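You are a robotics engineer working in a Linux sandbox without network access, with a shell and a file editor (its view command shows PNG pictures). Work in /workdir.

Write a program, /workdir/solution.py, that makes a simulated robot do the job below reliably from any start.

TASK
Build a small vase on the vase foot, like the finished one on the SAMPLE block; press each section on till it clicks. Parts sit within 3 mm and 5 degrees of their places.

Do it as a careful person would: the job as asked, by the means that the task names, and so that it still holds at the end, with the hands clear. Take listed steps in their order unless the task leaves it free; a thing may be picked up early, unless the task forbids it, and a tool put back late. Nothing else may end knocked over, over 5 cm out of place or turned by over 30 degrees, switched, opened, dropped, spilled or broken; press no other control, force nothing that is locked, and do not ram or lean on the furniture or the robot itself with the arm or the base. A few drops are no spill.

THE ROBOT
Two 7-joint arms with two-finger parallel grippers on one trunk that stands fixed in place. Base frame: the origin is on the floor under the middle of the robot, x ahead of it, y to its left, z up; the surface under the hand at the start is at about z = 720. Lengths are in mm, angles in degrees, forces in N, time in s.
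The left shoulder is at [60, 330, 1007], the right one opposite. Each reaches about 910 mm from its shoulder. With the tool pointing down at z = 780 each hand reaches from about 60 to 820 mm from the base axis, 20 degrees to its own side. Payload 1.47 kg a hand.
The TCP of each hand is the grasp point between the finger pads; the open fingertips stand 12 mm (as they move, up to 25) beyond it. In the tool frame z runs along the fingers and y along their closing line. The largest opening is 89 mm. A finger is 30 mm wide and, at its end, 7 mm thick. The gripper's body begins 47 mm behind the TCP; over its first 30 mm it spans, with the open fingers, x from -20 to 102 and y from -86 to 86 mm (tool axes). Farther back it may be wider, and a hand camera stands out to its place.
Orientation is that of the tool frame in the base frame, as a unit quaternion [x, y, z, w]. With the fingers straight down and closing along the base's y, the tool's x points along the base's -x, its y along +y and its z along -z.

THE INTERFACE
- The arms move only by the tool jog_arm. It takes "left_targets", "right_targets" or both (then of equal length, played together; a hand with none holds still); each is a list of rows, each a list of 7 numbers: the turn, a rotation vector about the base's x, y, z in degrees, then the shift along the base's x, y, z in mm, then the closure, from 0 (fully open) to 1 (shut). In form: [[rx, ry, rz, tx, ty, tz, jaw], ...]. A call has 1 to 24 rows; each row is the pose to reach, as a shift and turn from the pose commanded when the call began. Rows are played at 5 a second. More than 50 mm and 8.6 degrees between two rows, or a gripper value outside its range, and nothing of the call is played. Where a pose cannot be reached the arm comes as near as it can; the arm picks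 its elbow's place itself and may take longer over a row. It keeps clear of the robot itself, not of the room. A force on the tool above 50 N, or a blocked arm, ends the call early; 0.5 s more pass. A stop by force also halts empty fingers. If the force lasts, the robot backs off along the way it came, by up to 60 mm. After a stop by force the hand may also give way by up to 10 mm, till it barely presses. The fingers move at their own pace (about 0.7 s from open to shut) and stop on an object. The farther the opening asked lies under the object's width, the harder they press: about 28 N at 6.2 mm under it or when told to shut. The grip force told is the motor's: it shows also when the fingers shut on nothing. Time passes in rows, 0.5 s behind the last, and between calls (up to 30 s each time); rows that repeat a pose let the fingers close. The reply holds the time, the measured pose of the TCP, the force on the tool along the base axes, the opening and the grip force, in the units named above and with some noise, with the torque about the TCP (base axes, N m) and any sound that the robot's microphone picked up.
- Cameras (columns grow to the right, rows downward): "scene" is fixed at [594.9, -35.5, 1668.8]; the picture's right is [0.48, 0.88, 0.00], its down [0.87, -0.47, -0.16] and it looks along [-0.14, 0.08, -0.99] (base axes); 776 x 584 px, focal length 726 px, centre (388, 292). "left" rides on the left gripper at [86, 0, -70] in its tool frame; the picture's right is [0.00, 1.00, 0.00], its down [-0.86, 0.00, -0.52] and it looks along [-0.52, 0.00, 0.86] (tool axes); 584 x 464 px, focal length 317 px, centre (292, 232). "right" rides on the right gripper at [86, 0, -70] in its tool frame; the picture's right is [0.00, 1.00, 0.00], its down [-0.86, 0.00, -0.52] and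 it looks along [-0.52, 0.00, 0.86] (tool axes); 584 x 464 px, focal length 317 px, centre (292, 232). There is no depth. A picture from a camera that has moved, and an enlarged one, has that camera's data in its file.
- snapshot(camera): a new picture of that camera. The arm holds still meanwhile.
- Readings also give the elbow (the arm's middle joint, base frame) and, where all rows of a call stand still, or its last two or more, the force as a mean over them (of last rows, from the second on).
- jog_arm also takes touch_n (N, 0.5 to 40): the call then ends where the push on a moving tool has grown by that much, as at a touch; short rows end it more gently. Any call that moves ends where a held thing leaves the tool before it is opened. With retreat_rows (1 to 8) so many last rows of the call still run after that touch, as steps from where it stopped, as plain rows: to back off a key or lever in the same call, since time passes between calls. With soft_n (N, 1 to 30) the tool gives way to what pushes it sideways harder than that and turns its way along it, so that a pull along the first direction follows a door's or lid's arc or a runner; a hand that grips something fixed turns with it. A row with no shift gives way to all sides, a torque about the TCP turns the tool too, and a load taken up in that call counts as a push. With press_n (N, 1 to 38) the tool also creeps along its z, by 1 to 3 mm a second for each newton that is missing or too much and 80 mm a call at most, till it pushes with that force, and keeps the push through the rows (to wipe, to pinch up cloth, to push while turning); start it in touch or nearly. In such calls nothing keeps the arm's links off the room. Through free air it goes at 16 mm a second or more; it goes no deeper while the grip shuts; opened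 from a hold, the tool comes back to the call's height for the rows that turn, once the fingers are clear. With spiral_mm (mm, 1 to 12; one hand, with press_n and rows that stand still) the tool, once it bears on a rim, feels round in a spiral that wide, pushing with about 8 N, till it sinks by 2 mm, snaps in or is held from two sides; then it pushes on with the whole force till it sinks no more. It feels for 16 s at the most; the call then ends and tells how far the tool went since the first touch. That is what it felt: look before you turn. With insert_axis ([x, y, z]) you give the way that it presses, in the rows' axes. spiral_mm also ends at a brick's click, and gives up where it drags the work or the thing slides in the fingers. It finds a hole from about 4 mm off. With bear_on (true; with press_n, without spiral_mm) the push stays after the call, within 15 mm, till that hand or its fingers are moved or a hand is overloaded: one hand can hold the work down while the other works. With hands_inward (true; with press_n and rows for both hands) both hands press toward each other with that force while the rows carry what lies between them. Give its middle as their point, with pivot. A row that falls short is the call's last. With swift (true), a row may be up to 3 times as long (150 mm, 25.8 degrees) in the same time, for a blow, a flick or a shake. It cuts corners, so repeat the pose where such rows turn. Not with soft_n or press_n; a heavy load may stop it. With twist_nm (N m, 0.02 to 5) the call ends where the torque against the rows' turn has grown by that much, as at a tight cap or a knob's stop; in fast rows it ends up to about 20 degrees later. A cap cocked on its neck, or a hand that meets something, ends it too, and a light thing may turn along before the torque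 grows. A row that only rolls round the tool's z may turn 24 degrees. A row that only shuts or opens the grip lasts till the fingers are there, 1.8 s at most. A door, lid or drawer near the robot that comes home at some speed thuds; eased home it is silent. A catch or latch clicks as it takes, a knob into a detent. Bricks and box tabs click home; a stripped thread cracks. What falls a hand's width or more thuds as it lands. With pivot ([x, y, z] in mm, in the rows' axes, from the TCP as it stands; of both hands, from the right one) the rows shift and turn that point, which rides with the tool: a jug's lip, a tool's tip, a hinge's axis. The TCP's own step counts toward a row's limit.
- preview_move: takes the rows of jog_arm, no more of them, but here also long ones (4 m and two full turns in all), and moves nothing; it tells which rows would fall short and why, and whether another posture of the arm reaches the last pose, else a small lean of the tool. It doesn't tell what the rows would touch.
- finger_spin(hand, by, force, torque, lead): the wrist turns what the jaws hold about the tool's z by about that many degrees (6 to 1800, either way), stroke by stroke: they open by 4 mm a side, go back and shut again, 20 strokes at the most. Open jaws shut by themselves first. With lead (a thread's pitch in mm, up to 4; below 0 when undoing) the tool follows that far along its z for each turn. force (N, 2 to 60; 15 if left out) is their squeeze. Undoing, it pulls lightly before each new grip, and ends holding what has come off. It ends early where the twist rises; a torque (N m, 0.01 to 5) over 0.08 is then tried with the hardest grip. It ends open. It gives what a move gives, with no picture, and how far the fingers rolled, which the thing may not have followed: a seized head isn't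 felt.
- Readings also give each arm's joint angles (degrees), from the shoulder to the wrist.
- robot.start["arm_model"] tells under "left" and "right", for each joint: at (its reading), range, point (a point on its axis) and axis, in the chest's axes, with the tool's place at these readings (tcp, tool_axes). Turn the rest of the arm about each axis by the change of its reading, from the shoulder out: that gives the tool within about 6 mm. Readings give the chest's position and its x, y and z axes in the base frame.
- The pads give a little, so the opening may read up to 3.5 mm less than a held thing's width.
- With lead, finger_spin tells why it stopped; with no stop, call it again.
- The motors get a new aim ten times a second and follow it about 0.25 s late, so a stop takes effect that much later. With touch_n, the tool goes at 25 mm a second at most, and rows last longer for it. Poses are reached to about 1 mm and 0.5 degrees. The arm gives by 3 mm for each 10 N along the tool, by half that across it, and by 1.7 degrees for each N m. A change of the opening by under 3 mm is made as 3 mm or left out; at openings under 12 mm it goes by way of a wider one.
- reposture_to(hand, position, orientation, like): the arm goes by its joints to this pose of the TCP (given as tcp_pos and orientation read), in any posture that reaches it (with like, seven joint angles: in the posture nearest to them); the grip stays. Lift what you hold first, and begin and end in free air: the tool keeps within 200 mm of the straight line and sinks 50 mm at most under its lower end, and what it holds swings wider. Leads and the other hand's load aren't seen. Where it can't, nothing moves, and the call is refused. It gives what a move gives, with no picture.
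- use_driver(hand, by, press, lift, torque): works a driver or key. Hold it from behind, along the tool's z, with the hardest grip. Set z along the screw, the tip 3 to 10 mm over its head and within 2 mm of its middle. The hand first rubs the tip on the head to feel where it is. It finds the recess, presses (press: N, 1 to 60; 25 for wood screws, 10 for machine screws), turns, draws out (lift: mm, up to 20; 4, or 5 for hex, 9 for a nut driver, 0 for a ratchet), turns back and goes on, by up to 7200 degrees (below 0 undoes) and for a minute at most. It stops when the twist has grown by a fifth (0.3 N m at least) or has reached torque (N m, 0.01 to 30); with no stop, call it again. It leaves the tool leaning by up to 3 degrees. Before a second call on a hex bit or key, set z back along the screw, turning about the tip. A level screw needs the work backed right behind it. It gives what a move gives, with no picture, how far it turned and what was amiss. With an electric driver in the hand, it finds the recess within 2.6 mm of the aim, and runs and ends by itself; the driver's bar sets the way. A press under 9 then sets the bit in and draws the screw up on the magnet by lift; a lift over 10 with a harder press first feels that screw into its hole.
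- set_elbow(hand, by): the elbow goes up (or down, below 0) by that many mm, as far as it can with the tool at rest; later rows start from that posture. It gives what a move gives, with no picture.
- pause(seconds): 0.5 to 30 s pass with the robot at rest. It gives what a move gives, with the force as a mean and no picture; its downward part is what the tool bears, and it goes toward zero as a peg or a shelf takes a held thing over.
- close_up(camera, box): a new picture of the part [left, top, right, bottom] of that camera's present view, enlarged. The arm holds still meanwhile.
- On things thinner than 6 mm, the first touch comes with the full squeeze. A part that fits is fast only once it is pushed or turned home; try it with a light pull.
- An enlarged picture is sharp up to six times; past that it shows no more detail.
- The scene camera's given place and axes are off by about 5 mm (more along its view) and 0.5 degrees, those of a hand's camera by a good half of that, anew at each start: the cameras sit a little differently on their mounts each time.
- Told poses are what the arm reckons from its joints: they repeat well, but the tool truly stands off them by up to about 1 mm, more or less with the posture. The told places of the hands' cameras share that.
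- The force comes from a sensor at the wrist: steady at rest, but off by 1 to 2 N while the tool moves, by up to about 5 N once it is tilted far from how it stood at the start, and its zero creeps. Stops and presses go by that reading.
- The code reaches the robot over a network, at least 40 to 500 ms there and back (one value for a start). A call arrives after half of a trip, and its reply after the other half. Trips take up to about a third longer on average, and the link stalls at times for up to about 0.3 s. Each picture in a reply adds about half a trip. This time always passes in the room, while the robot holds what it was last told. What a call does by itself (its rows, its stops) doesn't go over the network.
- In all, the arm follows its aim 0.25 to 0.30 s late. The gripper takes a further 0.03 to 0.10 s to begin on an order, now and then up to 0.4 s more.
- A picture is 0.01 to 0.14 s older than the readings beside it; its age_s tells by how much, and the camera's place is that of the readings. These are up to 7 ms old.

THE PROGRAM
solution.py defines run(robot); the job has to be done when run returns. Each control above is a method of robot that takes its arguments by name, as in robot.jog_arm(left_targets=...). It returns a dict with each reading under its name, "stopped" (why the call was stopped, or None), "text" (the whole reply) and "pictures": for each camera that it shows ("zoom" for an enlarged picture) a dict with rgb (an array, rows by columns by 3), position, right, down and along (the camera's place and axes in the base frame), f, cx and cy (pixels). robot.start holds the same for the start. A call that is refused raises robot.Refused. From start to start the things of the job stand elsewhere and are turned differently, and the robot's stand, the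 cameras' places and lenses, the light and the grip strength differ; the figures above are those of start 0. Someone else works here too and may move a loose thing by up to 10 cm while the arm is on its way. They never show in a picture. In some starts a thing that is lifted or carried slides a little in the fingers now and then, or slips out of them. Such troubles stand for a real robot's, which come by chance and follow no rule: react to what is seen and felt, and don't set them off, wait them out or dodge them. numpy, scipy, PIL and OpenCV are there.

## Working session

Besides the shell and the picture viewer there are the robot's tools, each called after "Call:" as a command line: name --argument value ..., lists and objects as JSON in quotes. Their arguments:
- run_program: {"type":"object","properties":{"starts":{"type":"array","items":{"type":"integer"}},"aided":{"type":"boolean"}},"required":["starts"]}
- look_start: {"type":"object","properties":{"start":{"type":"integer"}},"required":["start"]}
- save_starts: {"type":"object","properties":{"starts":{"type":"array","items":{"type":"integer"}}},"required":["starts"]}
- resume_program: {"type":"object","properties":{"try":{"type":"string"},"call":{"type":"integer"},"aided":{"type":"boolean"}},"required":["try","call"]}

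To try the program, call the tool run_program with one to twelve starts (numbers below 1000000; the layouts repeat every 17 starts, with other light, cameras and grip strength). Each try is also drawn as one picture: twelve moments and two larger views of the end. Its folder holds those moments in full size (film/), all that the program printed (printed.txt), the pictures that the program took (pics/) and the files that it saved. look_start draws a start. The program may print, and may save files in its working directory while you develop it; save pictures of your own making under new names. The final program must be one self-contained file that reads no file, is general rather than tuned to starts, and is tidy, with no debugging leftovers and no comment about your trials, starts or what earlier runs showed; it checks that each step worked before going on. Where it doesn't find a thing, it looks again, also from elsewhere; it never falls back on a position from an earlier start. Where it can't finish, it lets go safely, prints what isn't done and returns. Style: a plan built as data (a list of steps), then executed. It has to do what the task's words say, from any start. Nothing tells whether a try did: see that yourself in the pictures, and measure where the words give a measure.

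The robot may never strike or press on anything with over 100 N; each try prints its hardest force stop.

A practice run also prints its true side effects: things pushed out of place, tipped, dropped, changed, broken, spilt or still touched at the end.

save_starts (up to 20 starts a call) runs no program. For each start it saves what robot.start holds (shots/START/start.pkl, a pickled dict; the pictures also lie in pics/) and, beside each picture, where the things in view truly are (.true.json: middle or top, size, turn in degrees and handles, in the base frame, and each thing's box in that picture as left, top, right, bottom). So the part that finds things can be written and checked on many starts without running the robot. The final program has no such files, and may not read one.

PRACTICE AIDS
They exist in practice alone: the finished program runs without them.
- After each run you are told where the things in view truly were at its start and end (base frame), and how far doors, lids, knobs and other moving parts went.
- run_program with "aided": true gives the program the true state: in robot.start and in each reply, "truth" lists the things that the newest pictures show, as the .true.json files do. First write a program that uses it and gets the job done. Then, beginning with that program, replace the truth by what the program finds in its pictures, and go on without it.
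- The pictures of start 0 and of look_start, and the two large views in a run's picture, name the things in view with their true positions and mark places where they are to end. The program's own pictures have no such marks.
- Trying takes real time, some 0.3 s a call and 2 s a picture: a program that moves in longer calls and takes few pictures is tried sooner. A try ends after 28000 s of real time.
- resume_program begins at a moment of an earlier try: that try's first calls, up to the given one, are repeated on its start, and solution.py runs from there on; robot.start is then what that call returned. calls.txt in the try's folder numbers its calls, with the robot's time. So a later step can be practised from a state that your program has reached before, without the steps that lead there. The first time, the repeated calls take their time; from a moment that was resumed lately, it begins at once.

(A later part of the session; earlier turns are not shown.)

```bash
cd /workdir && cat src/70_skills.py
```

```text
# ---------------------------------------------------------------------------
# The work
# ---------------------------------------------------------------------------

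MOST_PRESS = 36.0
ATTEMPTS = 8
DETOUR_COST, SQUEEZE_COST = 2.5, 30.0
LOOK_ALIKES = (COLLAR, BEAD, THROAT)
TARGET_MERITS = {CUP: 2.0, SHOULDER: 2.0, CONE: 0.5, MOUTH: -2.0}    # for measuring a camera by

# (yaw from straight out, tilt, camera's angle off the vertical, distance)
ROUND_VIEWS = [(0, 0, 25, 200), (-90, 0, 10, 190), (-90, 0, 38, 140), (-40, 28, 0, 190), (0, 28, 12, 135),
               (40, 28, -8, 160), (90, 0, 38, 140), (90, 0, 10, 190),
               (-35, 50, -22, 190), (0, 50, -30, 150), (35, 50, -22, 190), (0, 40, -22, 230)]
# (bearing from the shoulder toward the robot's middle, distance) of poses that overlook the table
LOOKOUTS = [(-35, 420), (5, 420), (45, 420), (-10, 620), (25, 620)]
# (toward the camera, sideways): where to try a section on its spigot, from where it seems to be
ENTRY_OFFSETS = [(0, 0), (0, 0), (0.6, 0), (-0.6, 0), (0, 0.6), (0, -0.6), (1.2, 0), (-1.2, 0)]


class Builder:
    def __init__(self, robot):
        self.arms = {side: Arm(robot, side) for side in SIDES}
        self.bench = Bench(robot)
        self.rng = np.random.default_rng(0)

    def heard(self):
        """(clicks, pops) of joints since the last section went home."""
        return np.sum([(arm.clicks, arm.pops) for arm in self.arms.values()], 0)

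    def handicaps(self):
        """What speaks against each hand: its camera may still have to be measured, or it keeps failing."""
        return {side: 1.5 * (not arm.camera.calibrated) + arm.setbacks ** 2 for side, arm in self.arms.items()}

    # --- getting about ---

    def travel(self, arm, goal):
        """Takes the hand, and what it holds, to a pose through free air."""
        for other in self.arms.values():
            if other is not arm:
                self.park(other)
        self.follow_route(arm, goal)

    def follow_route(self, arm, goal):
        route = find_route(arm.side, arm.pose, goal, arm.spheres, self.bench.obstacles(), bool(arm.held), self.rng)
        if route is None:
            raise Trouble(f"the {arm.side} hand has no clear way")
        self.go(arm, route, 25.0 if arm.held else 45.0)

    def go(self, arm, waypoints, step=20.0, **options):
        if not arm.move(waypoints, step, **options):
            raise Trouble(f"the {arm.side} hand stopped short: {arm.reply['stopped'] or 'out of reach'}")

    def park(self, arm):
        if arm.parked:
            return
        if self.bench.clutter is None:
            arm.nudge(UP * max(1100 - arm.position[2], 0), 40.0)
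        else:
            self.follow_route(arm, parking_pose(arm.side))
        if self.bench.clutter is None or np.abs(arm.reading("joint angles")[[2, 4, 6]]).max() > 25:
            if not arm.reposture(parking_pose(arm.side)):
                self.go(arm, parking_pose(arm.side))
        arm.parked = True

    def park_both(self):
        for arm in self.arms.values():
            self.park(arm)

    # --- looking ---

    def look_over(self, wanted=None):
        """Surveys the bench with both hands out of the way, and seeks what that does not show with their cameras."""
        bench = self.bench
        self.park_both()
        missing = bench.survey(wanted)
        log("survey", [s.name for s in missing], {s.name: (p.middle.round(), round(p.lean)) for s, p in bench.loose.items()}, bench.stack and bench.stack.base)
        if bench.doubted(wanted) and (missing or apart(bench.loose[wanted].middle, bench.stack.base) < 10):
            if self.lies_on_vase(wanted):
                return
        for shape in missing:
            known = bench.loose.get(shape) if shape in SECTIONS else bench.stack
            last = known or (bench.doubted(shape) or [None])[-1]
            if not any(bench.look_for(shape, camera) for camera in self.lookouts(last)) and not known:
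                raise Trouble(f"the {shape.name} is nowhere to be seen")
        if not bench.sample and not bench.errors:
            any(bench.look_for_sample(camera) for camera in self.lookouts(None))

    def lookouts(self, last_seen):
        """Takes the hands' cameras, one after the other, to poses that overlook the table, the nearest first."""
        place = last_seen.middle if last_seen else self.bench.scene.foreseen(UP).eye
        poses = [(side, np.array([*(shoulder_of(side) + distance * heading(-way * bearing))[:2], 1080, -way * bearing, 25]))
                 for side, way in SIDES.items() for bearing, distance in LOOKOUTS]
        for side, pose in sorted(poses, key=lambda lookout: apart(lookout[1], place)):
            self.arms[side].asked_opening = MAX_OPENING
            self.travel(self.arms[side], pose)
            log("lookout", side, pose)
            yield self.arms[side].camera

    def lies_on_vase(self, shape):
        """Looks whether a section that left the fingers has come down on its spigot, and if so counts it as put on."""
        bench = self.bench
        bench.set_built(bench.built + 1)
        try:
            arm, pose_over = self.plan_press()
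            self.travel(arm, self.viewpoints(arm, pose_over(bench.stack), head_of(bench.stack))[0])
            self.sight(arm, head_of(bench.stack), 4, PLAIN_TO_SEE)
        except Trouble:
            bench.set_built(bench.built - 1)
            return False
        bench.loose.pop(shape, None)
        return True

    def sight(self, arm, part, reach, least=CLEAR_ENOUGH):
        """Finds a part in a close-up of the hand's camera, within `reach` of where it should be: (view, part).

        With a wide reach it also tries other heights, for a camera or a part whose height is unsure.
        """
        head, wide = head_of(part), reach > 10
        view = arm.camera.close_up(head.middle, 2.6 * head.shape.radius + 2 * reach + 24)
        alone, propped = wide and head.base[2] < TABLE_Z + 20, part.shape in self.bench.loose and not is_resting(part)
        turns = [0] if abs(part.axis[2]) > 0.98 else [-8, -4, 0, 4, 8]
        rises = range(-27, 10, 3) if propped and wide else [0] if arm.camera.calibrated else range(-9, 10, 3)

        def fit(guess):
            height = guess.middle[2]
            for span in (reach, 4) if wide else (reach,):
                guesses = [view.levelled(guess, height + rise).moved(0, UP * turn) for rise in rises for turn in turns]
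                guess = best_of(match(view, guess, span, alone) for guess in guesses)[1]
            found = refine([view], [guess], np.array([3, 3, 3, 3 * propped, 3 * propped, 5.0]))
            return (credit if alone and self.bench.doubted(part.shape) else clarity)(view, found), found

        sure, found = fit(part)
        rivals = [fit(Part(shape, found.base, found.axis))[0] for shape in LOOK_ALIKES
                  if alone and part.shape in LOOK_ALIKES and shape is not part.shape and shape in SECTIONS[self.bench.built:]]
        log("sight", head.shape.name, found.base, found.base - part.base, sure, np.array(rivals), 'cover', np.sum(view.brass_field * covered(view, found)) / (covered(view, found).sum() + 1), view=view, part=found)
        if sure < max([least, *rivals]) or self.bench.sunk_in_vase(found):
            self.bench.doubt(part)
            raise Trouble(f"the {part.shape.name} is not where it seemed to be")
        return view, found

    def viewpoints(self, arm, near, part):
        """Poses beside `near` from which the camera sees a part whole and from well above, the best first."""
        poses = np.array([shifted(near, way * aside + UP * rise) for way in heading(near[3] + np.arange(0.0, 360, 45))
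                          for aside in (15, 35, 60, 110) for rise in (10, 40)])
        obstacles = self.bench.obstacles()
        poses[:, 2] += np.maximum(TRAVEL_HEIGHT - obstacles.check(arm.side, poses, arm.spheres)[2], 0)
        costs = obstacles.cost(arm.side, poses, arm.spheres) + bool(arm.held) * obstacles.off_table[map_cells(poses)]
        ring = heading(np.arange(0.0, 360, 30))
        marks = np.vstack([part.top + ring * 5, part.top + ring * (part.shape.radius + 6), part.middle + ring * part.shape.radius])
        for k in np.nonzero(np.isfinite(costs))[0]:
            view = arm.camera.view_from(arm.camera.lens, poses[k, :3], tool_axes(poses[k]), part.middle)
            shown = (np.abs(view.project(marks) - view.size / 2) < view.size / 2).all(1)
            for screen in view.screens:
                shown &= ~screen.hides(marks, view.eye)
            costs[k] += (np.interp(shown.mean(), [0, 0.2, 1], [25, 10, 0]) + angle_between(unit(view.eye - part.top), UP) / 12
                         + abs(np.linalg.norm(poses[k, :3] - near[:3]) - 55) / 40)
        if not np.isfinite(costs.min()):
            raise Trouble(f"the {arm.side} camera cannot get a view of the {part.shape.name}")
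        return poses[np.argsort(costs)[:np.isfinite(costs).sum()]]

    def approach(self, arm, part, pose_over):
        """Brings the hand to `pose_over(part)`, measuring the part on the way and from there.

        Gives its uppermost section: both views tell how far that lies, the last one, if it shows enough, which way.
        Each time that the part has been missed, another viewpoint is taken.
        """
        viewpoints = self.viewpoints(arm, pose_over(part), head_of(part))
        self.travel(arm, viewpoints[2 * len(self.bench.doubted(part.shape)) % min(len(viewpoints), 9)])
        if arm.held:
            self.check_load(arm)
        first_view, first = self.sight(arm, part, 14)
        propped = not is_resting(part)
        part = first if propped else first_view.levelled(first, part.middle[2])
        self.bench.note(part)
        self.travel(arm, pose_over(part))
        if arm.held:
            self.check_load(arm)
        view, second = self.sight(arm, part, 2.5, 0.6 * CLEAR_ENOUGH)
        tilt = 3.0 if propped or not is_upright(part) else 0.2 if part.shape.height > 60 else 0.0
        slack = np.array([2, 2, 3.0 if propped else 0.3 if arm.pose[4] > 60 else 1.0, tilt, tilt, 3])
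        both = head_of(refine([first_view, view], [first, second], slack, (0.5, 0.4), start=part))
        sightline = unit(both.middle - view.eye)
        head = both.moved(view.cast(view.project(head_of(second).middle), both.middle, sightline) - both.middle)
        head = refine([view], [head], np.array([1, 1, 0, 0, 0, 0]), (0.5, 0.4), frame_about(sightline))
        log("both", head.top, head.top - both.top, head.axis, clarity(first_view, head), clarity(view, head), 'edges', view.edges_of(head)[2].sum(), truth=head.shape.name)
        return both.moved((head.middle - both.middle) * min(view.edges_of(head)[2].sum() / 50, 1))

    def poses_around(self, arm, point):
        """Poses in easy reach from which the open hand's camera sees a point from different sides."""
        yaw, tilt, slant, distance = np.array(ROUND_VIEWS, float).T
        yaw += azimuth(point - shoulder_of(arm.side))
        eyes = point + distance[:, None] * (heading(yaw) * np.sin(np.radians(slant))[:, None]
                                            + UP * np.cos(np.radians(slant))[:, None])
        poses = np.column_stack([eyes, yaw, tilt])
        poses = shifted(poses, -tool_axes(poses) @ arm.camera.place)
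        strain, gap, height = self.bench.obstacles().check(arm.side, poses, hand_spheres(MAX_OPENING))
        return poses[(strain < 0.85) & (gap > 8) & (height > 35)][:8]

    def calibrate(self, arm):
        """Measures how the hand's camera sits on its mount, by looking at one upright part from several sides."""
        arm.set_opening(MAX_OPENING)
        upright = [part for part in (*self.bench.loose.values(), self.bench.stack) if is_upright(part) and is_resting(part)]
        part = max(upright, key=lambda part: len(self.poses_around(arm, part.top)) + TARGET_MERITS.get(part.shape, 0)
                   + (1 + arm.setbacks) * self.rng.random())
        height, sightings = part.base[2], []
        for k in range(len(ROUND_VIEWS)):
            poses = self.poses_around(arm, part.top)
            if k >= len(poses):
                break
            self.travel(arm, poses[k])
            view, fit = self.sight(arm, part, 13 if sightings else 26)
            part = part if sightings else view.levelled(fit, part.middle[2])
            sightings += [(view, fit)] * int(clarity(view, fit) > 1.2 * CLEAR_ENOUGH)
        while len(sightings) >= 3:
            mount, part = fit_mount(*zip(*sightings), height)
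            misses = [np.linalg.norm(view.remounted(mount).project(part.top) - view.project(fit.top)) / view.scale
                      for view, fit in sightings]
            log("mount", mount, part.base, np.array(misses), truth=part.shape.name)
            if max(misses) < 1.1:
                arm.camera.mount, arm.camera.calibrated = mount, True
                return self.bench.note(part)
            del sightings[np.argmax(misses)]
        raise Trouble(f"the {arm.side} camera has too few views of the {part.shape.name} that agree")

    def check_load(self, arm):
        """Looks at the held part and takes note of how it lies between the fingers."""
        load = arm.load
        view = arm.camera.close_up(load.middle, 2.6 * load.shape.radius + 36)
        view.screens.pop()
        slid = [load.moved(-UP * sag, arm.axes[:, 1] * turn) for sag in (0, 4, 8) for turn in range(-36, 37, 6)]
        fits = []
        for guesses, reach in (([load], 3), (slid, 12)):
            found = best_of(match(view, guess, reach, False, unit(view.eye - load.middle)) for guess in guesses)[1]
            found = refine([view], [found], np.array([1, 0.5, 1, 1, 2, 0]), frame=arm.axes)
            fits.append((clarity(view, found), found))
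            if fits[-1][0] > 0.42:
                break
        sure, found = best_of(fits)
        held = found.seen_from(arm.position, arm.axes)
        log("load", held.base - arm.held.base, held.axis - arm.held.axis, clarity(view, load), [round(f[0], 2) for f in fits],
            arm.opening, view=view, part=found, truth=load.shape.name)
        if sure < CLEAR_ENOUGH:
            raise Trouble(f"the {load.shape.name} does not lie in the fingers as it should")
        arm.held = held

    # --- handling ---

    def pick(self, grip):
        """Takes a part off the table and lifts it."""
        arm, shape = self.arms[grip.side], grip.part.shape
        arm.asked_opening = max(grip.opening, 50)

        def pose_over(part, gap=14.0):
            pose = grip.pose_for(part)
            x, _, z = tool_axes(pose)[2]
            lowest = pose[2] + z * finger_tip(grip.width) - abs(x) * PAD_HALF_WIDTH
            top = max(other.column()[3] for other in [part, *self.bench.neighbours(part)])
            return shifted(pose, UP * (top - lowest + gap))

        part = self.approach(arm, grip.part, pose_over)
        pose = shifted(grip.pose_for(part), UP * max(grip.part.middle[2] - part.middle[2], 0) * is_resting(grip.part))
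        arm.asked_opening, arm.low = grip.opening, True
        self.go(arm, pose_over(part, 4.0), 8.0)
        for _ in range(2):
            arm.move(pose, 2.5, touch_n=5)
            if abs(arm.position[2] - pose[2]) < 0.5:
                break
        log("down", arm.position - pose[:3], arm.force, arm.reply["stopped"])
        arrived = np.linalg.norm(arm.position - pose[:3]) < 2.5
        if arrived:
            arm.set_opening(0)
            log("grip", arm.opening, grip.width, arm.position - pose[:3], arm.force, arm.reading("finger_force"))
        if not arrived or not grip.width - (3.2 if grip.style == SPIGOT else 6) < arm.opening < grip.span + 1.5:
            self.bench.snags.append(pose)
            self.bench.doubts.append(part)
            raise Trouble(f"the fingers did not {'close on' if arrived else 'get down to'} the {shape.name}")
        held = part.moved(0, UP * grip.skew).seen_from(arm.position, arm.axes)
        arm.held, arm.grip_width, arm.taken_at = held.moved([0, -held.middle[1], 0]), arm.opening, arm.pose
        del self.bench.loose[shape]
        self.go(arm, shifted(arm.pose, UP * TRAVEL_HEIGHT), 15.0)

    def set_down(self, arm):
        """Puts the held part on the table where it will be easy to take again, or else back where it was."""
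        handling = Handling(self.bench, self.handicaps(), self.bench.obstacles())
        _, pose = handling.best_release(arm.side, arm.held, arm.opening, arm.position)
        log("set down", _, pose)
        pose = arm.taken_at if pose is None else pose
        self.travel(arm, shifted(pose, UP * 30))
        if arm.nudge(-UP * 22, 4.0, touch_n=4):
            arm.nudge(-UP * 12, 0.7, touch_n=3)
        log("put", arm.position - pose[:3], arm.force, arm.reply["stopped"])
        self.bench.loose[arm.held.shape] = arm.load
        arm.set_opening(release_opening(arm.held, arm.opening))
        self.let_go(arm)

    def let_go(self, arm):
        """Opens the fingers a little, unless they are open already, and lifts them clear."""
        if arm.asked_opening == 0:
            arm.set_opening(arm.opening + SPARE_OPENING)
        arm.held = None
        clear = shifted(arm.pose, UP * 35)
        if not arm.move(clear, 8.0):
            self.go(arm, clear, 8.0)
        arm.low = False

    def shove(self, shove):
        """Pushes a hemmed-in part along the table with the shut fingers."""
        arm = self.arms[shove.side]
        arm.set_opening(SHUT_OPENING)
        self.travel(arm, shifted(shove.start, UP * TRAVEL_HEIGHT))
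        arm.low = True
        if arm.move(shove.start, 2.5, touch_n=5) or arm.position[2] < shove.start[2] + 3:
            arm.nudge((shove.end - shove.start)[:3], 2.5, touch_n=6)
        self.bench.snags.append(shove.start)
        log("shoved", arm.position - shove.end[:3], arm.force, arm.reply["stopped"])
        self.let_go(arm)

    def take_up(self, shape):
        """Gets a section into a hand that can set it on the vase, putting it elsewhere first if need be.

        Gives that arm, or None if the section proves to lie on the vase already.
        """
        moves = 0
        while moves < 5:
            self.look_over(shape)
            if shape not in self.bench.loose:
                return None
            way, direct = self.choose_way(shape, 2.0 * moves)
            arm = self.arms[way.side]
            if not arm.camera.calibrated:
                self.calibrate(arm)
                continue
            moves += 1
            if isinstance(way, Shove):
                self.shove(way)
                continue
            self.pick(way)
            if direct:
                return arm
            self.set_down(arm)
        raise Trouble(f"the {shape.name} will not lie so that a hand can set it on the vase")

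    def choose_way(self, shape, impatience):
        """(a grip or a shove, whether that serves for setting the section on the vase).

        Where the section is hemmed in, the fingers have to feel their way past its loose neighbours.
        """
        bench, part, best = self.bench, self.bench.loose[shape], (np.inf, None)
        for passed_over, surcharge in (([], 0), (bench.neighbours(part), SQUEEZE_COST)):
            if best[0] > surcharge:
                obstacles = bench.obstacles(shape, *(other.shape for other in passed_over), margin=MARGIN)
                handling = Handling(bench, self.handicaps(), obstacles)
                cost, mount = handling.best_mount(part)
                detour, move = handling.best_move(part, cost - impatience - DETOUR_COST)
                log("choose", cost, mount and (mount.side, mount.pose), detour, move and (move.side, getattr(move, "style", "shove"), getattr(move, "pose", None), getattr(move, "start", None), getattr(move, "end", None)))
                best = cheapest([best, (surcharge + (detour if move else cost), (move or mount, not move))])
        if best[1] is None:
            bench.doubt(part)
            raise Trouble(f"no hand can get a grip on the {shape.name}")
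        return best[1]

    def slide_on(self, arm):
        """Lowers the held section until its socket is over the vase's spigot."""
        bench, shape = self.bench, arm.held.shape
        yaw = best_yaw(arm.side, arm.held, arm.opening, bench.stack.at(bench.stack.shape.seat), bench.obstacles())[1]

        def pose_over(stack, rise=12.0):
            return holding_poses(arm.held, stack.top + UP * rise, [yaw])[0]

        log("yaw", yaw, pose_over(bench.stack))
        for toward, sideways in ENTRY_OFFSETS:
            stack = self.approach(arm, bench.stack, pose_over)
            self.go(arm, shifted(pose_over(stack, 2.5), toward * heading(yaw) + sideways * heading(yaw + 90)), 8.0)
            log("over", arm.position - pose_over(stack, 2.5)[:3], arm.force, arm.reading("joint angles"))
            arm.free_force = arm.force
            for touch in (3.5, 6.0):
                touched = not arm.nudge(-UP * 15, 0.6, touch_n=touch)
                depth = stack.top[2] - arm.load.base[2]
                log("entered", depth, arm.position - pose_over(stack, 2.5)[:3], arm.force - arm.free_force, touched, arm.reply.get("heard"))
                if not touched or not arm.grips:
                    raise Trouble(f"the {shape.name} did not come to rest on the vase")
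                if depth > 3.5:
                    return
            self.go(arm, shifted(arm.pose, UP * 14), 5.0)
        raise Trouble(f"the {shape.name} did not slide onto the {head_of(bench.stack).shape.name}")

    def plan_press(self):
        """The arm that can best press on the vase's top with its fingertips, and its pose over a vase."""
        handicaps = {side: 3 * handicap + self.arms[side].parked for side, handicap in self.handicaps().items()}
        side, opening, top, yaw = best_press(self.bench, handicaps)
        self.arms[side].asked_opening = opening
        return self.arms[side], lambda stack, rise=14.0: holding_poses(top, stack.top + UP * rise, [yaw])[0]

    def touch_top(self):
        """Sets two fingertips on the top of the vase; gives that arm."""
        arm, pose_over = self.plan_press()
        opening, arm.asked_opening = arm.asked_opening, max(arm.asked_opening, 40)
        stack = self.approach(arm, self.bench.stack, pose_over)
        arm.set_opening(opening)
        self.go(arm, pose_over(stack, 7.0), 8.0)
        arm.free_force, arm.low = arm.force, True
        touched = not arm.nudge(-UP * 14, 0.6, touch_n=3.5)
        log("touch", arm.position - pose_over(stack, 0)[:3], arm.force - arm.free_force, touched)
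        if not touched:
            raise Trouble("the fingertips missed the top of the vase")
        return arm

    def press(self, arm):
        """Bears down, step by step, until the joint clicks; then eases off and lifts the hand clear.

        A joint that has clicked and popped, and then takes the full force in silence, is shut again.
        """
        arm.held = None
        start, aim = arm.position, np.zeros(3)
        for _ in range(24):
            push, (clicks, pops) = arm.force - arm.free_force, self.heard()
            log("  press", arm.position - start, push, arm.reply.get("heard"), arm.opening)
            if clicks > pops or push[2] > MOST_PRESS or start[2] - arm.position[2] > 8:
                break
            shift = (start - arm.position) * [0.7, 0.7, 0] - (3.5 if push[2] < 11 else 2.2) * UP
            aim += shift
            arm.nudge(shift, 1.8)
        arm.nudge(-aim + UP * (arm.position[2] - start[2]), 4.0)
        log("eased", arm.position - start, arm.force - arm.free_force)
        if clicks and push[2] > MOST_PRESS:
            arm.pops -= pops
        self.let_go(arm)

    def recover(self):
        """Empties both hands gently and lifts them clear."""
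        for arm in self.arms.values():
            arm.setbacks += not arm.parked
            if arm.held:
                log("recover", arm.opening, arm.position, arm.load.base)
                arm.nudge(UP * 15, 5.0)
                if arm.grips:
                    self.set_down(arm)
                else:
                    self.bench.doubt(arm.load)
            if arm.low:
                self.let_go(arm)

    # --- the steps of the plan ---

    def put_on(self, shape):
        """Sets a section on the spigot of the one before it."""
        arm = self.take_up(shape)
        if arm:
            self.slide_on(arm)
            self.bench.set_built(self.bench.built + 1)

    def press_home(self, shape):
        """Presses the uppermost section down until it clicks, and lets go.

        The hand that brought a section by its spigot bears on its seat; otherwise two fingertips press on its top.
        """
        arm = next((arm for arm in self.arms.values() if arm.held), None)
        if arm and mounting_style(shape) == SPIGOT:
            self.press(arm)
        elif arm:
            self.let_go(arm)
            self.press(self.touch_top())
        elif np.subtract(*self.heard()) < 1:
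            self.look_over()
            self.press(self.touch_top())
        if np.subtract(*self.heard()) < 1:
            raise Trouble(f"the {shape.name} did not click")
        for arm in self.arms.values():
            arm.clicks = arm.pops = arm.setbacks = 0


# ---------------------------------------------------------------------------
# The plan
# ---------------------------------------------------------------------------

@dataclass
class Step:
    title: str
    action: object
    arguments: tuple = ()


PLAN = [Step(f"{title} the {shape.name}", action, (shape,)) for shape in SECTIONS[1:]
        for title, action in (("put on", Builder.put_on), ("press home", Builder.press_home))]
WITHDRAW = Step("take the hands clear", Builder.park_both)


def carry_out(robot, builder, step):
    """Tries a step, clearing up after each trouble; tells whether it was done."""
    for attempt in range(ATTEMPTS):
        log("=====", step.title, attempt)
        try:
            if attempt or step is WITHDRAW:
                builder.recover()
            step.action(builder, *step.arguments)
            return True
        except (Trouble, robot.Refused, ValueError, cv2.error) as trouble:
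            print(f"{step.title}: {trouble}")
    return False


def run(robot):
    builder = Builder(robot)
    to_do = list(PLAN)
    while to_do and carry_out(robot, builder, to_do[0]):
        del to_do[0]
    if not carry_out(robot, builder, WITHDRAW):
        to_do.append(WITHDRAW)
    print("Not done: " + "; ".join(step.title for step in to_do) if to_do else "The vase is built; every section clicked.")
```

```bash
cd /workdir && cat src/10_head.py src/20_shapes.py src/25_motion.py
```

```text
"""Builds the small brass vase on its foot, section by section.

Lengths are in mm, angles in degrees, forces in N.  A hand pose is the array
(x, y, z, yaw, tilt): the camera side of the hand faces the azimuth `yaw`, the
fingers lean that way by `tilt`, and their closing line stays level.
"""
from contextlib import suppress
from copy import copy
from dataclasses import dataclass, field
from functools import cache, cached_property

import cv2
import numpy as np
from scipy import ndimage
from scipy.optimize import least_squares
from scipy.sparse import csr_matrix
from scipy.sparse.csgraph import dijkstra
from scipy.spatial import ConvexHull
from scipy.spatial.transform import Rotation

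TABLE_Z = 720.0
UP = np.array([0.0, 0.0, 1.0])


class Trouble(Exception):
    """A step did not work out; the message says what was seen or felt."""


def unit(v):
    return v / np.maximum(np.linalg.norm(v, axis=-1, keepdims=True), 1e-9)


def wrap(angle):
    return (angle + 180.0) % 360.0 - 180.0


def heading(yaw):
    """Level unit vector(s) at an azimuth."""
    a = np.radians(yaw)
    return np.stack([np.cos(a), np.sin(a), np.zeros_like(a)], -1)


def azimuth(v):
    return np.degrees(np.arctan2(v[..., 1], v[..., 0]))


def angle_between(a, b):
    return np.degrees(np.arccos(np.clip(np.sum(a * b, -1), -1.0, 1.0)))


def apart(one, other):
    """The level distance between two points."""
    return np.linalg.norm(one[..., :2] - other[..., :2], axis=-1)


def disc(radius):
    return cv2.getStructuringElement(cv2.MORPH_ELLIPSE, (2 * round(radius) + 1,) * 2)


def frame_about(axis):
    """A right-handed frame with that axis as its third column."""
    first = unit(np.cross(axis, UP if abs(axis[2]) < 0.9 else [0.0, 1.0, 0.0]))
    return np.stack([first, np.cross(axis, first), axis], 1)


# ---------------------------------------------------------------------------
# The parts, as solids of revolution
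# ---------------------------------------------------------------------------

SPIGOT_LENGTH, JOINT_GAP = 8.0, 0.15
FLUTED, TRIM, SMOOTH, FAINT, PLAIN, SHARP = -1.0, -0.5, 0.0, 0.4, 1.0, 2.0


class Shape:
    """A turned part.

    `outer` runs up its outside and `inner` down its inside, as rows of (radius, height, look), where
    the look tells how clearly that circle shows in a picture.  A part does not rest on its trim.
    """

    def __init__(self, name, outer, inner):
        self.name = name
        rows = np.array([*outer, *inner], float)
        self.outline, self.looks = rows[:, :2], rows[:, 2]
        self.outer = self.outline[:len(outer)]
        self.outer_rows, self.inner_rows = rows[:len(outer)], rows[len(outer):]
        self.radius, self.height = self.outer.max(0)
        self.seat, self.spigot = self.height - SPIGOT_LENGTH, self.outer[-2, 0]
        sides = np.roll(self.outline, -1, 0) - self.outline
        self.normals = unit(np.stack([sides[:, 1], -sides[:, 0]], 1))
        solid = np.zeros((int(self.height * 10) + 21, int(self.radius * 10) + 21), np.uint8)
        corners = np.round(self.outline * 10 + [0, 10]).astype(np.int32)
        solid = cv2.erode(cv2.fillPoly(solid, [corners], 1), np.ones((5, 5), np.uint8))
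        rows, columns = np.nonzero(solid)
        self.weight_height = np.average(rows / 10 - 1, weights=columns)
        self.solid = cv2.polylines(solid, [corners[self.looks == FLUTED]], False, 1, 16).astype(bool)

    @cached_property
    def bearing_outline(self):
        """The section through what it can rest on, as rows of (across, along) from its centre of weight."""
        outside = self.outer[self.outer_rows[:, 2] != TRIM]
        return np.concatenate([outside, outside * [-1, 1]]) - [0.0, self.weight_height]

    @cached_property
    def rests(self):
        """The ways it can rest on a table, upright first: (elevation of its axis, height of its middle)."""
        hull = self.bearing_outline[ConvexHull(self.bearing_outline).vertices]
        middle, rests = (hull.min(0) + hull.max(0)) / 2, []
        for low, high in zip(hull, np.roll(hull, -1, 0)):
            side = unit(high - low)
            normal = np.array([side[1], -side[0]])
            if normal[0] > -0.01 and low @ side < 0.5 and high @ side > -0.5:
                rests.append((np.degrees(np.arcsin(-normal[1])), (low - middle) @ normal))
        return sorted(rests, reverse=True)

    def poise(self, elevation):
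        """How high its centre of weight stands when it touches the table with its axis at that elevation."""
        return (self.bearing_outline @ -heading(elevation)[:2]).max()

    def settles_to(self, elevation):
        """The rest into which it tips from that elevation."""
        way = np.sign(self.poise(elevation - 1) - self.poise(elevation + 1))
        return min(self.rests, key=lambda rest: abs(rest[0] - elevation) + 360 * ((rest[0] - elevation) * way < -1))

    def hides(self, points, eye):
        """Which points the part hides from the eye; all are in the part's frame."""
        toward, extent = unit(eye - points), np.hypot(self.radius, self.height / 2)
        first = np.maximum(np.sum((UP * self.height / 2 - points) * toward, 1, keepdims=True) - extent, 0.6)
        steps = np.linspace(0, 2 * extent, min(int(3 * extent), 200), dtype=np.float32)[:, None]
        rays = (points + toward * first)[:, None].astype(np.float32) + toward[:, None].astype(np.float32) * steps
        rows = np.clip(rays[..., 2] * 10 + 10.5, 0, self.solid.shape[0] - 1).astype(int)
        columns = np.clip(np.hypot(rays[..., 0], rays[..., 1]) * 10 + 0.5, 0, self.solid.shape[1] - 1).astype(int)
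        return self.solid[rows, columns].any(1)

    def edges(self, eye, spacing):
        """The creases and contours seen from the eye, in the part's frame: (points, tangents, weights)."""
        reach, bearing = np.hypot(eye[0], eye[1]), np.arctan2(eye[1], eye[0])
        rows = []
        for k, (r, z) in enumerate(self.outline):
            if r > 0 and self.looks[k] != FLUTED:
                turn = np.linspace(0, 2 * np.pi, int(2 * np.pi * r / spacing) + 1)[:-1]
                below, above = (n[0] * (reach * np.cos(turn - bearing) - r) + n[1] * (eye[2] - z) > 0
                                for n in (self.normals[k - 1], self.normals[k]))
                contour = (below != above) & (k < len(self.outer))
                weight = np.maximum(self.looks[k] * (below | above), PLAIN * contour)
                rows.append(np.broadcast_arrays(turn, r, z, 0.0, 1.0, 0.0, weight))
        for k, (low, high) in enumerate(zip(self.outer, self.outer[1:])):
            n = self.normals[k]
            excess = low[0] * n[0] - n[1] * (eye[2] - low[1])
            if abs(excess) < abs(n[0] * reach) and self.looks[k + 1] != FLUTED:
                count = max(round(np.linalg.norm(high - low) / spacing), 1)
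                share = (np.arange(count) + 0.5) / count
                r, z = (low + (high - low) * share[:, None]).T
                for turn in bearing + np.arccos(excess / (n[0] * reach)) * np.array([-1, 1]):
                    rows.append(np.broadcast_arrays(turn, r, z, -n[1], 0.0, n[0], PLAIN))
        turn, r, z, outward, around, upward, weights = np.concatenate(rows, 1)
        c, s = np.cos(turn), np.sin(turn)
        points = np.stack([r * c, r * s, z], 1)
        tangents = np.stack([outward * c - around * s, outward * s + around * c, upward], 1)
        seen = weights > 0
        seen[seen] = ~self.hides(points[seen], eye)
        return points[seen], tangents[seen], weights[seen]


def section(name, body, spigot, inside):
    """A part whose body ends in a flat seat and a chamfered spigot of that radius."""
    seat = body[-1][1]
    top = seat + SPIGOT_LENGTH
    return Shape(name, body + [(spigot, seat, FAINT), (spigot, top - 1.25, FAINT), (spigot - 0.8, top, PLAIN)],
                 [(inside[0][0], top, SHARP)] + inside)


FOOT = section("vase foot",
               [(28.4, 0, PLAIN), (28.8, 5.2, FAINT), (27.1, 7.1, FAINT), (24.3, 10.4, SMOOTH), (18.6, 25.8, PLAIN)],
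               15.85, [(13.74, 24.2, FAINT), (0, 24.2, SMOOTH), (0, 0, SMOOTH)])
CUP = section("lower belly cup",
              [(18.55, 0, PLAIN), (18.9, 5.9, SMOOTH), (22.2, 11, SMOOTH), (27.75, 23.05, PLAIN)],
              25.0, [(22.95, 16.8, PLAIN), (16.1, 8.6, PLAIN), (16.1, 0, PLAIN)])
BELLY = section("belly ring",
                [(27.75, 0, PLAIN), (29.35, 8.3, SMOOTH), (29.4, 15.7, SMOOTH), (28.85, 23.7, PLAIN)],
                23.65, [(21.6, 14, SMOOTH), (25.35, 8.7, SMOOTH), (25.35, 0, PLAIN)])
SHOULDER = section("shoulder ring",
                   [(28.75, 0, PLAIN), (25.4, 10.4, SMOOTH), (20.55, 23.85, PLAIN)],
                   14.97, [(12.92, 22, PLAIN), (24.2, 8.7, FAINT), (24.2, 0, PLAIN)])
CONE = section("neck cone",
               [(20.5, 0, PLAIN), (15.5, 16, SMOOTH), (11.87, 32.6, PLAIN)],
               7.57, [(5.5, 18.5, SMOOTH), (15.3, 8.7, FAINT), (15.3, 0, PLAIN)])
COLLAR = section("neck collar",
                 [(11.93, 0, PLAIN), (10.1, 13.2, SMOOTH), (11.5, 14.1, TRIM), (11.65, 15.9, TRIM),
                  (11.13, 16.8, TRIM), (9.83, 17.55, PLAIN)],
                 7.24, [(5.1, 11.3, SMOOTH), (7.85, 8.7, FAINT), (7.85, 0, PLAIN)])
BEAD = section("neck bead",
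               [(9.75, 0, PLAIN), (10.3, 1.4, TRIM), (11.75, 4.7, TRIM), (12.6, 8.7, SMOOTH),
                (11.7, 13.7, SMOOTH), (10.3, 16.5, SMOOTH), (9.55, 17.75, PLAIN)],
               6.8, [(4.75, 12, SMOOTH), (7.55, 8.7, FAINT), (7.55, 0, PLAIN)])
THROAT = section("throat tube",
                 [(9.1, 0, PLAIN), (10.35, 1.1, TRIM), (10.6, 2.05, TRIM), (10.2, 2.7, TRIM),
                  (8.8, 3.4, FAINT), (9.27, 13, SMOOTH), (10.8, 22.65, PLAIN)],
                 8.15, [(6.25, 9.5, SMOOTH), (7.1, 8.7, SMOOTH), (7.1, 0, PLAIN)])
MOUTH = Shape("fluted mouth",
              [(10.76, 0, PLAIN), (12.25, 8, SMOOTH), (14.8, 16, SMOOTH), (19, 22, FLUTED), (25, 27, FLUTED)],
              [(19, 23, FLUTED), (14.2, 16.5, FLUTED), (11.86, 11.45, SHARP), (8.45, 8.8, SHARP), (8.7, 0, PLAIN)])
SECTIONS = [FOOT, CUP, BELLY, SHOULDER, CONE, COLLAR, BEAD, THROAT, MOUTH]
LEVELS = np.cumsum([0.0] + [shape.seat + JOINT_GAP for shape in SECTIONS[:-1]])


@cache
def vase(count):
    """The shape of the first sections, pressed together."""
    top = count - 1
    outer = [SECTIONS[k].outer_rows[:None if k == top else -3] + [0, LEVELS[k], 0] for k in range(count)]
    inner = [SECTIONS[k].inner_rows[:-1 if k else None] * [1, 1, k == top] + [0, LEVELS[k], 0] for k in range(count)]
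    return Shape("vase", np.concatenate(outer), np.concatenate(inner[::-1]))


@dataclass
class Part:
    """A shape somewhere: `base` is the middle of its underside and `axis` points to its top."""
    shape: Shape
    base: np.ndarray
    axis: np.ndarray = field(default_factory=UP.copy)

    @property
    def frame(self):
        return frame_about(self.axis)

    @property
    def middle(self):
        return self.at(self.shape.height / 2)

    @property
    def top(self):
        return self.at(self.shape.height)

    @property
    def lean(self):
        return float(angle_between(self.axis, UP))

    def at(self, height):
        return self.base + self.axis * height

    def moved(self, shift, turn=(0.0, 0.0, 0.0)):
        """The part shifted, and turned about its middle by a rotation vector."""
        axis = Rotation.from_rotvec(turn, degrees=True).apply(self.axis)
        return Part(self.shape, self.middle + shift - axis * self.shape.height / 2, axis)

    def skin(self):
        """Points all over the outside."""
        r, z = self.shape.outer.T[..., None, None]
        return (self.base + (r * heading(np.arange(0.0, 360, 15)) + z * UP) @ self.frame.T).reshape(-1, 3)

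    def seen_from(self, position, axes):
        """The part in the frame of a tool; `carried_to` is the way back."""
        return Part(self.shape, (self.base - position) @ axes, self.axis @ axes)

    def carried_to(self, position, axes):
        return Part(self.shape, position + axes @ self.base, axes @ self.axis)

    def column(self, margin=0.0, depth=np.inf):
        """The upright cylinder around it, down to that depth below its top: (x, y, radius, top)."""
        skin = self.skin()
        top = skin[:, 2].max()
        return np.array([*self.middle[:2], apart(skin[skin[:, 2] > top - depth], self.middle).max() + margin, top])

    def hides(self, points, eye):
        return self.shape.hides((points - self.base) @ self.frame, (eye - self.base) @ self.frame)


def head_of(part):
    """The uppermost section of a part, which may be a stack of them."""
    count = next((k for k in range(1, len(SECTIONS) + 1) if part.shape is vase(k)), 0)
    return Part(SECTIONS[count - 1], part.at(LEVELS[count - 1]), part.axis) if count else part


def resting(shape, place, rest, direction=0.0):
    """A part on the table with its middle over `place` and, unless upright, its top toward that azimuth."""
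    elevation, height = rest
    axis = heading(direction) * np.cos(np.radians(elevation)) + UP * np.sin(np.radians(elevation))
    return Part(shape, np.array([*place[:2], TABLE_Z + height]) - axis * shape.height / 2, axis)


def is_upright(part):
    return part.lean < 10


def is_resting(part):
    """Whether a part lies on the table as it does when left alone, and not on or against something."""
    return any(abs(90 - part.lean - elevation) < 6 and abs(part.middle[2] - TABLE_Z - height) < 2
               for elevation, height in part.shape.rests)


# ---------------------------------------------------------------------------
# Reach, clearance and routes
# ---------------------------------------------------------------------------

SIDES = {"left": 1.0, "right": -1.0}
MAX_OPENING = 88.9
PAD_HALF_WIDTH = 16.0
UPPER_ARM, FOREARM, FOREARM_CRANK = 297.7, 351.2, np.radians(12.75)
WRIST_OFFSET, TOOL_LENGTH = 76.0, 246.8
CLUTTER_TOP, TRAVEL_HEIGHT = TABLE_Z + 32.0, 52.0
MAP_CORNER, MAP_CELL, MAP_CELLS = np.array([-200.0, -900.0]), 3.0, (500, 600)


def shoulder_of(side):
    return np.array([60.0, 330.0 * SIDES[side], 1007.0])


def parking_pose(side):
    return np.array([120.0, 640.0 * SIDES[side], 1100.0, 79.0 * SIDES[side], 0.0])


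def tool_axes(poses):
    """The tool's x, y and z as the columns of one matrix per pose."""
    out = heading(poses[..., 3])
    tilt = np.radians(poses[..., 4])[..., None]
    x = out * np.cos(tilt) + UP * np.sin(tilt)
    z = out * np.sin(tilt) - UP * np.cos(tilt)
    return np.stack([x, np.cross(z, x), z], -1)


def shifted(poses, by):
    out = np.array(poses, float)
    out[..., :3] += by
    return out


def finger_tip(opening):
    """How far the fingertips stand beyond the TCP; the linkage swings them out as they close."""
    return np.sqrt(55.0 ** 2 - (opening / 2 - 9.0) ** 2) - 29.74


def posture(side, poses):
    """The elbow-up posture at each pose: (strain, points along the links).

    The strain is 0 for an easy pose and passes 1 where a joint nears a limit, the wrist would flip or the
    hand would meet the robot.
    """
    shoulder, axes = shoulder_of(side), tool_axes(poses)
    x, z = axes[..., 0], axes[..., 2]
    back = poses[:, :3] - TOOL_LENGTH * z
    outward = heading(azimuth(poses[:, :3] - shoulder))
    offset = unit(np.cross(z, np.cross(UP, outward)))
    for _ in range(6):
        wrist = back - WRIST_OFFSET * offset
        span = np.linalg.norm(wrist - shoulder, axis=1, keepdims=True)
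        line = (wrist - shoulder) / span
        normal = unit(np.cross(UP, line))
        along = np.clip((UPPER_ARM ** 2 - FOREARM ** 2 + span ** 2) / (2 * span), -UPPER_ARM, UPPER_ARM)
        elbow = shoulder + line * along + np.cross(line, normal) * np.sqrt(UPPER_ARM ** 2 - along ** 2)
        bone = unit(wrist - elbow)
        forearm = bone * np.cos(FOREARM_CRANK) + np.cross(normal, bone) * np.sin(FOREARM_CRANK)
        offset = unit(forearm - z * np.sum(forearm * z, 1, keepdims=True))
    bend = angle_between(forearm, z)
    twist = angle_between(unit(np.cross(forearm, z)), normal)
    turn = poses[:, 3] - azimuth(outward)
    roll = np.degrees(np.arctan2(np.sum(np.cross(x, offset) * z, 1), np.sum(x * offset, 1)))
    roll = turn + wrap(roll - turn)
    beside = apart(wrist, shoulder)
    from_other = apart(np.stack([back, poses[:, :3]]), shoulder * [1, -1, 1]).min(0)
    strain = np.max([(span[:, 0] - 590) / 50, (260 - beside) / 90, (35 - bend) / 23, (bend - 120) / 30,
                     (twist - 55) / 85, (np.abs(roll) - 80) / 125, (290 - from_other) / 80, (110 - back[:, 0]) / 70,
                     np.zeros(len(poses))], 0)
    steps = np.linspace(0, 1, 8)[None, :, None]
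    links = np.concatenate([back[:, None] + (wrist - back)[:, None] * steps[:, 3::3],
                            wrist[:, None] + (elbow - wrist)[:, None] * steps], 1)
    return strain, links


def hand_spheres(opening):
    """Rows of (x, y, z, radius) in the tool frame that enclose the hand, with room to spare."""
    tip, half = finger_tip(opening), opening / 2
    knuckle = np.interp(opening, [0, 27, 58, 89], [52, 65, 77, 86])
    knuckle_z = np.interp(opening, [0, 27, 58, 89], [-39, -44, -53, -66])
    rows = []
    for s in (-1, 1):
        rows += [(x, s * (half + 3.5), tip - z, 4.5) for x in (-12.5, -6, 0, 6, 12.5) for z in (4, 12, 22, 33)]
        rows += [(x, s * (half + 9), tip - z, 6) for x in (-5, 5) for z in (14, 24, 34)]
        rows += [(0, s * (half + 10), tip - 44, 17), (0, s * (knuckle - 8), knuckle_z, 17),
                 (0, s * (half + knuckle) / 2, (tip - 44 + knuckle_z) / 2, 17)]
    rows += [(x, y, -60, 20) for x in (-8, 18) for y in (-38, -13, 13, 38)]
    rows += [(x, y, z, 32) for x in (-7, 11) for y in (-26, 0, 26) for z in (-90, -125)]
    rows += [(-43, y, z, 22) for y in (-7, 7) for z in (-92, -108)]
    rows += [(93, 0, -81, 26), (70, 0, -98, 14), (52, 0, -110, 14)]
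    rows += [(0, 0, z, 56) for z in (-165, -205, -250)]
    return np.array(rows, float)


def map_cells(points):
    cells = np.clip(np.round((points[..., :2] - MAP_CORNER) / MAP_CELL), 0, np.array(MAP_CELLS) - 1).astype(int)
    return cells[..., 0], cells[..., 1]


@dataclass
class Obstacles:
    """What a hand has to mind."""
    columns: np.ndarray    # upright cylinders, as rows of (x, y, radius, top)
    clutter: np.ndarray    # per cell of the table, the distance to low clutter
    places: np.ndarray     # where sections have stood, which is surely on the table
    snags: list            # hand poses that have been tried in vain

    @cached_property
    def off_table(self):
        """Per cell: whether it may lie beyond the table's edge."""
        known = np.zeros(MAP_CELLS, np.uint8)
        cv2.fillConvexPoly(known, cv2.convexHull(np.stack(map_cells(self.places)[::-1], 1).astype(np.int32)), 1)
        return cv2.dilate(known, disc(15 / MAP_CELL)) == 0

    @cached_property
    def hazard(self):
        """Per cell: whether a part falling there might land on something, or miss the table."""
        taken = np.zeros(MAP_CELLS, np.uint8)
        for column in self.columns:
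            cv2.circle(taken, [int(k) for k in map_cells(column)[::-1]], round((column[2] + 25) / MAP_CELL), 1, -1)
        return (taken > 0) | (self.clutter < 25) | self.off_table

    def room(self, places, tall_margin=0.0):
        """How far each place lies from the nearest thing; tall things count as that much nearer."""
        return np.min([self.clutter[map_cells(places)]] + [
            apart(places, column) - column[2] - tall_margin * (column[3] > TABLE_Z + 70) for column in self.columns], 0)

    def snagged(self, poses):
        """What it costs each pose to be like those that have been tried in vain."""
        return sum(3 * np.cos(np.radians(poses[:, 3] - snag[3])) ** 2 * np.exp(-np.abs(poses[:, 4] - snag[4]) / 60)
                   * (apart(poses, snag) < 20) for snag in self.snags)

    def check(self, side, poses, spheres):
        """Per pose of a hand made of these spheres: (strain, least gap to anything, height over the table).

        The clutter is known less surely than the columns, so it narrows a gap but never quite shuts it.
        """
        strain, links = posture(side, poses)
        centres = poses[:, None, :3] + np.einsum("nij,kj->nki", tool_axes(poses), spheres[:, :3])
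        centres = np.concatenate([centres, links], 1)
        radii = np.concatenate([spheres[:, 3], np.full(links.shape[1], 70.0)])

        def gap_to(aside, top):
            above = centres[..., 2] - top
            apart = np.where((aside > 0) & (above > 0), np.hypot(aside, above), np.maximum(aside, above))
            return (apart - radii).min(1)

        gap = 5 * np.logaddexp(0, np.clip(gap_to(self.clutter[map_cells(centres)], CLUTTER_TOP), -20, 60) / 5) - 3
        for x, y, radius, top in self.columns:
            gap = np.minimum(gap, gap_to(np.hypot(centres[..., 0] - x, centres[..., 1] - y) - radius, top))
        return strain, gap, (centres[..., 2] - radii).min(1) - TABLE_Z

    def cost(self, side, poses, spheres):
        """How awkward each pose is; infinite where it is out of reach or uses up all the room to spare."""
        strain, gap, height = self.check(side, poses, spheres)
        cost = 3 * strain ** 2 + strain + (np.clip(25 - gap, 0, 25) / 12) ** 2 + np.interp(gap, [-4.5, 0, 3], [20, 5, 0])
        return np.where((strain < 1) & (gap > -4.5) & (height > -2), cost, np.inf)

    def cost_with_lift(self, side, poses, spheres, lift):
        """The cost of each pose or of the one `lift` above it, whichever is higher."""
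        return self.cost(side, np.vstack([poses, shifted(poses, UP * lift)]), spheres).reshape(2, -1).max(0)


def between(start, goal, step, turn):
    """Poses from after `start` to `goal`, no more than `step` and `turn` apart."""
    change = goal - start
    count = max(np.linalg.norm(change[:3]) / step, np.linalg.norm(change[3:]) / turn, 1)
    return start + change * np.linspace(0, 1, int(np.ceil(count)) + 1)[1:, None]


def way_points(side, start, goal, count, rng):
    """Poses scattered about the arc around the shoulder from start to goal, and above and behind both ends."""
    shoulder, ends = shoulder_of(side), np.array([start, goal])
    bearings = azimuth(ends[:, :3] - shoulder)
    polar = np.column_stack([apart(ends, shoulder), bearings, ends[:, 2], ends[:, 3] - bearings, ends[:, 4]])
    share = np.clip(rng.uniform(-0.25, 1.25, (count, 1)), 0, 1)
    share = np.where(rng.random((count, 1)) < 0.3, rng.random((count, 5)), share)
    points = polar[0] + share * (polar[1] - polar[0])
    points += rng.random((count, 1)) ** 2 * rng.normal([-50, 0, 0, 0, 0], [120, 12, 0, 50, 20], (count, 5))
    kind = rng.integers(3, size=count)
    points[:, 2] = np.where(kind, ends[:, 2].min(), points[:, 2]) + rng.exponential(np.array([25, 20, 120])[kind])
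    points = np.minimum(points, [polar[:, 0].max() + 60, np.inf, 1100, np.inf, np.inf])
    places = shoulder[:2] + points[:, :1] * heading(points[:, 1])[:, :2]
    near_ends = [shifted(end, way * length) for end in ends for way in (UP, -tool_axes(end)[:, 2])
                 for length in (15, 30, 60, 100, 160, 230)]
    return np.vstack([near_ends, np.column_stack([places, points[:, 2], points[:, 3] + points[:, 1], points[:, 4]])])


def cheapest_chain(nodes, neighbours, leg_cost, leg_is_clear):
    """The nodes along the cheapest clear way from the first to the last, going from neighbour to neighbour, or None."""
    distances = np.linalg.norm(nodes[:, None] - nodes, axis=2)
    near = (distances > 0) & (distances <= np.sort(distances, 1)[:, [min(neighbours, len(nodes) - 1)]])
    a, b = np.nonzero(near | near.T)
    graph, checked = csr_matrix((leg_cost(nodes[a], nodes[b]), (a, b)), near.shape), set()
    while True:
        previous, chain = dijkstra(graph, indices=0, return_predecessors=True)[1], [len(nodes) - 1]
        while chain[0] > 0:
            chain.insert(0, previous[chain[0]])
        legs = set(zip(chain, chain[1:])) - checked
        if chain[0] < 0 or not legs:
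            return None if chain[0] < 0 else nodes[chain]
        checked |= legs
        for a, b in legs:
            if not leg_is_clear(nodes[a], nodes[b]):
                graph[a, b] = graph[b, a] = np.inf


def find_route(side, start, goal, spheres, obstacles, laden, rng):
    """A chain of straight moves from start to goal that is in reach and clear, or None.

    A laden hand keeps low and over the bare table where it can.
    """
    ends = np.array([start, goal])
    end_strain, end_gap, end_height = obstacles.check(side, ends, spheres)

    def clear(poses):
        strain, gap, height = obstacles.check(side, poses, spheres)
        from_ends = np.linalg.norm(poses[:, None] - ends, axis=2)
        return ((strain <= max(1.0, end_strain.max() + 0.05))
                & (gap >= np.minimum(15.0, (end_gap - 1.5 + 0.1 * np.maximum(from_ends - 30, 0)).min(1)))
                & (height >= np.minimum(TRAVEL_HEIGHT - 4, (end_height - 2.5 + 0.25 * from_ends).min(1))))

    def leg_is_clear(one, other):
        return clear(between(one, other, 10, 4)).all()

    def leg_cost(one, other):
        passed = np.linspace(one, other, 9)
        risk = np.maximum(passed[..., 2] - ends[:, 2].min(), 0) / 60 + 4 * obstacles.hazard[map_cells(passed)]
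        return 10 + np.linalg.norm(other - one, axis=1) + laden * apart(one, other) * risk.mean(0)

    if not (laden and apart(start, goal) > 120) and leg_is_clear(start, goal):
        return goal[None]
    for count in (300, 1000):
        nodes = way_points(side, start, goal, 2 * count, rng)
        chain = cheapest_chain(np.vstack([start, nodes[clear(nodes)][:count], goal]), 16, leg_cost, leg_is_clear)
        if chain is not None:
            return cheapest_chain(chain, len(chain), leg_cost, leg_is_clear)[1:]
    return None
```

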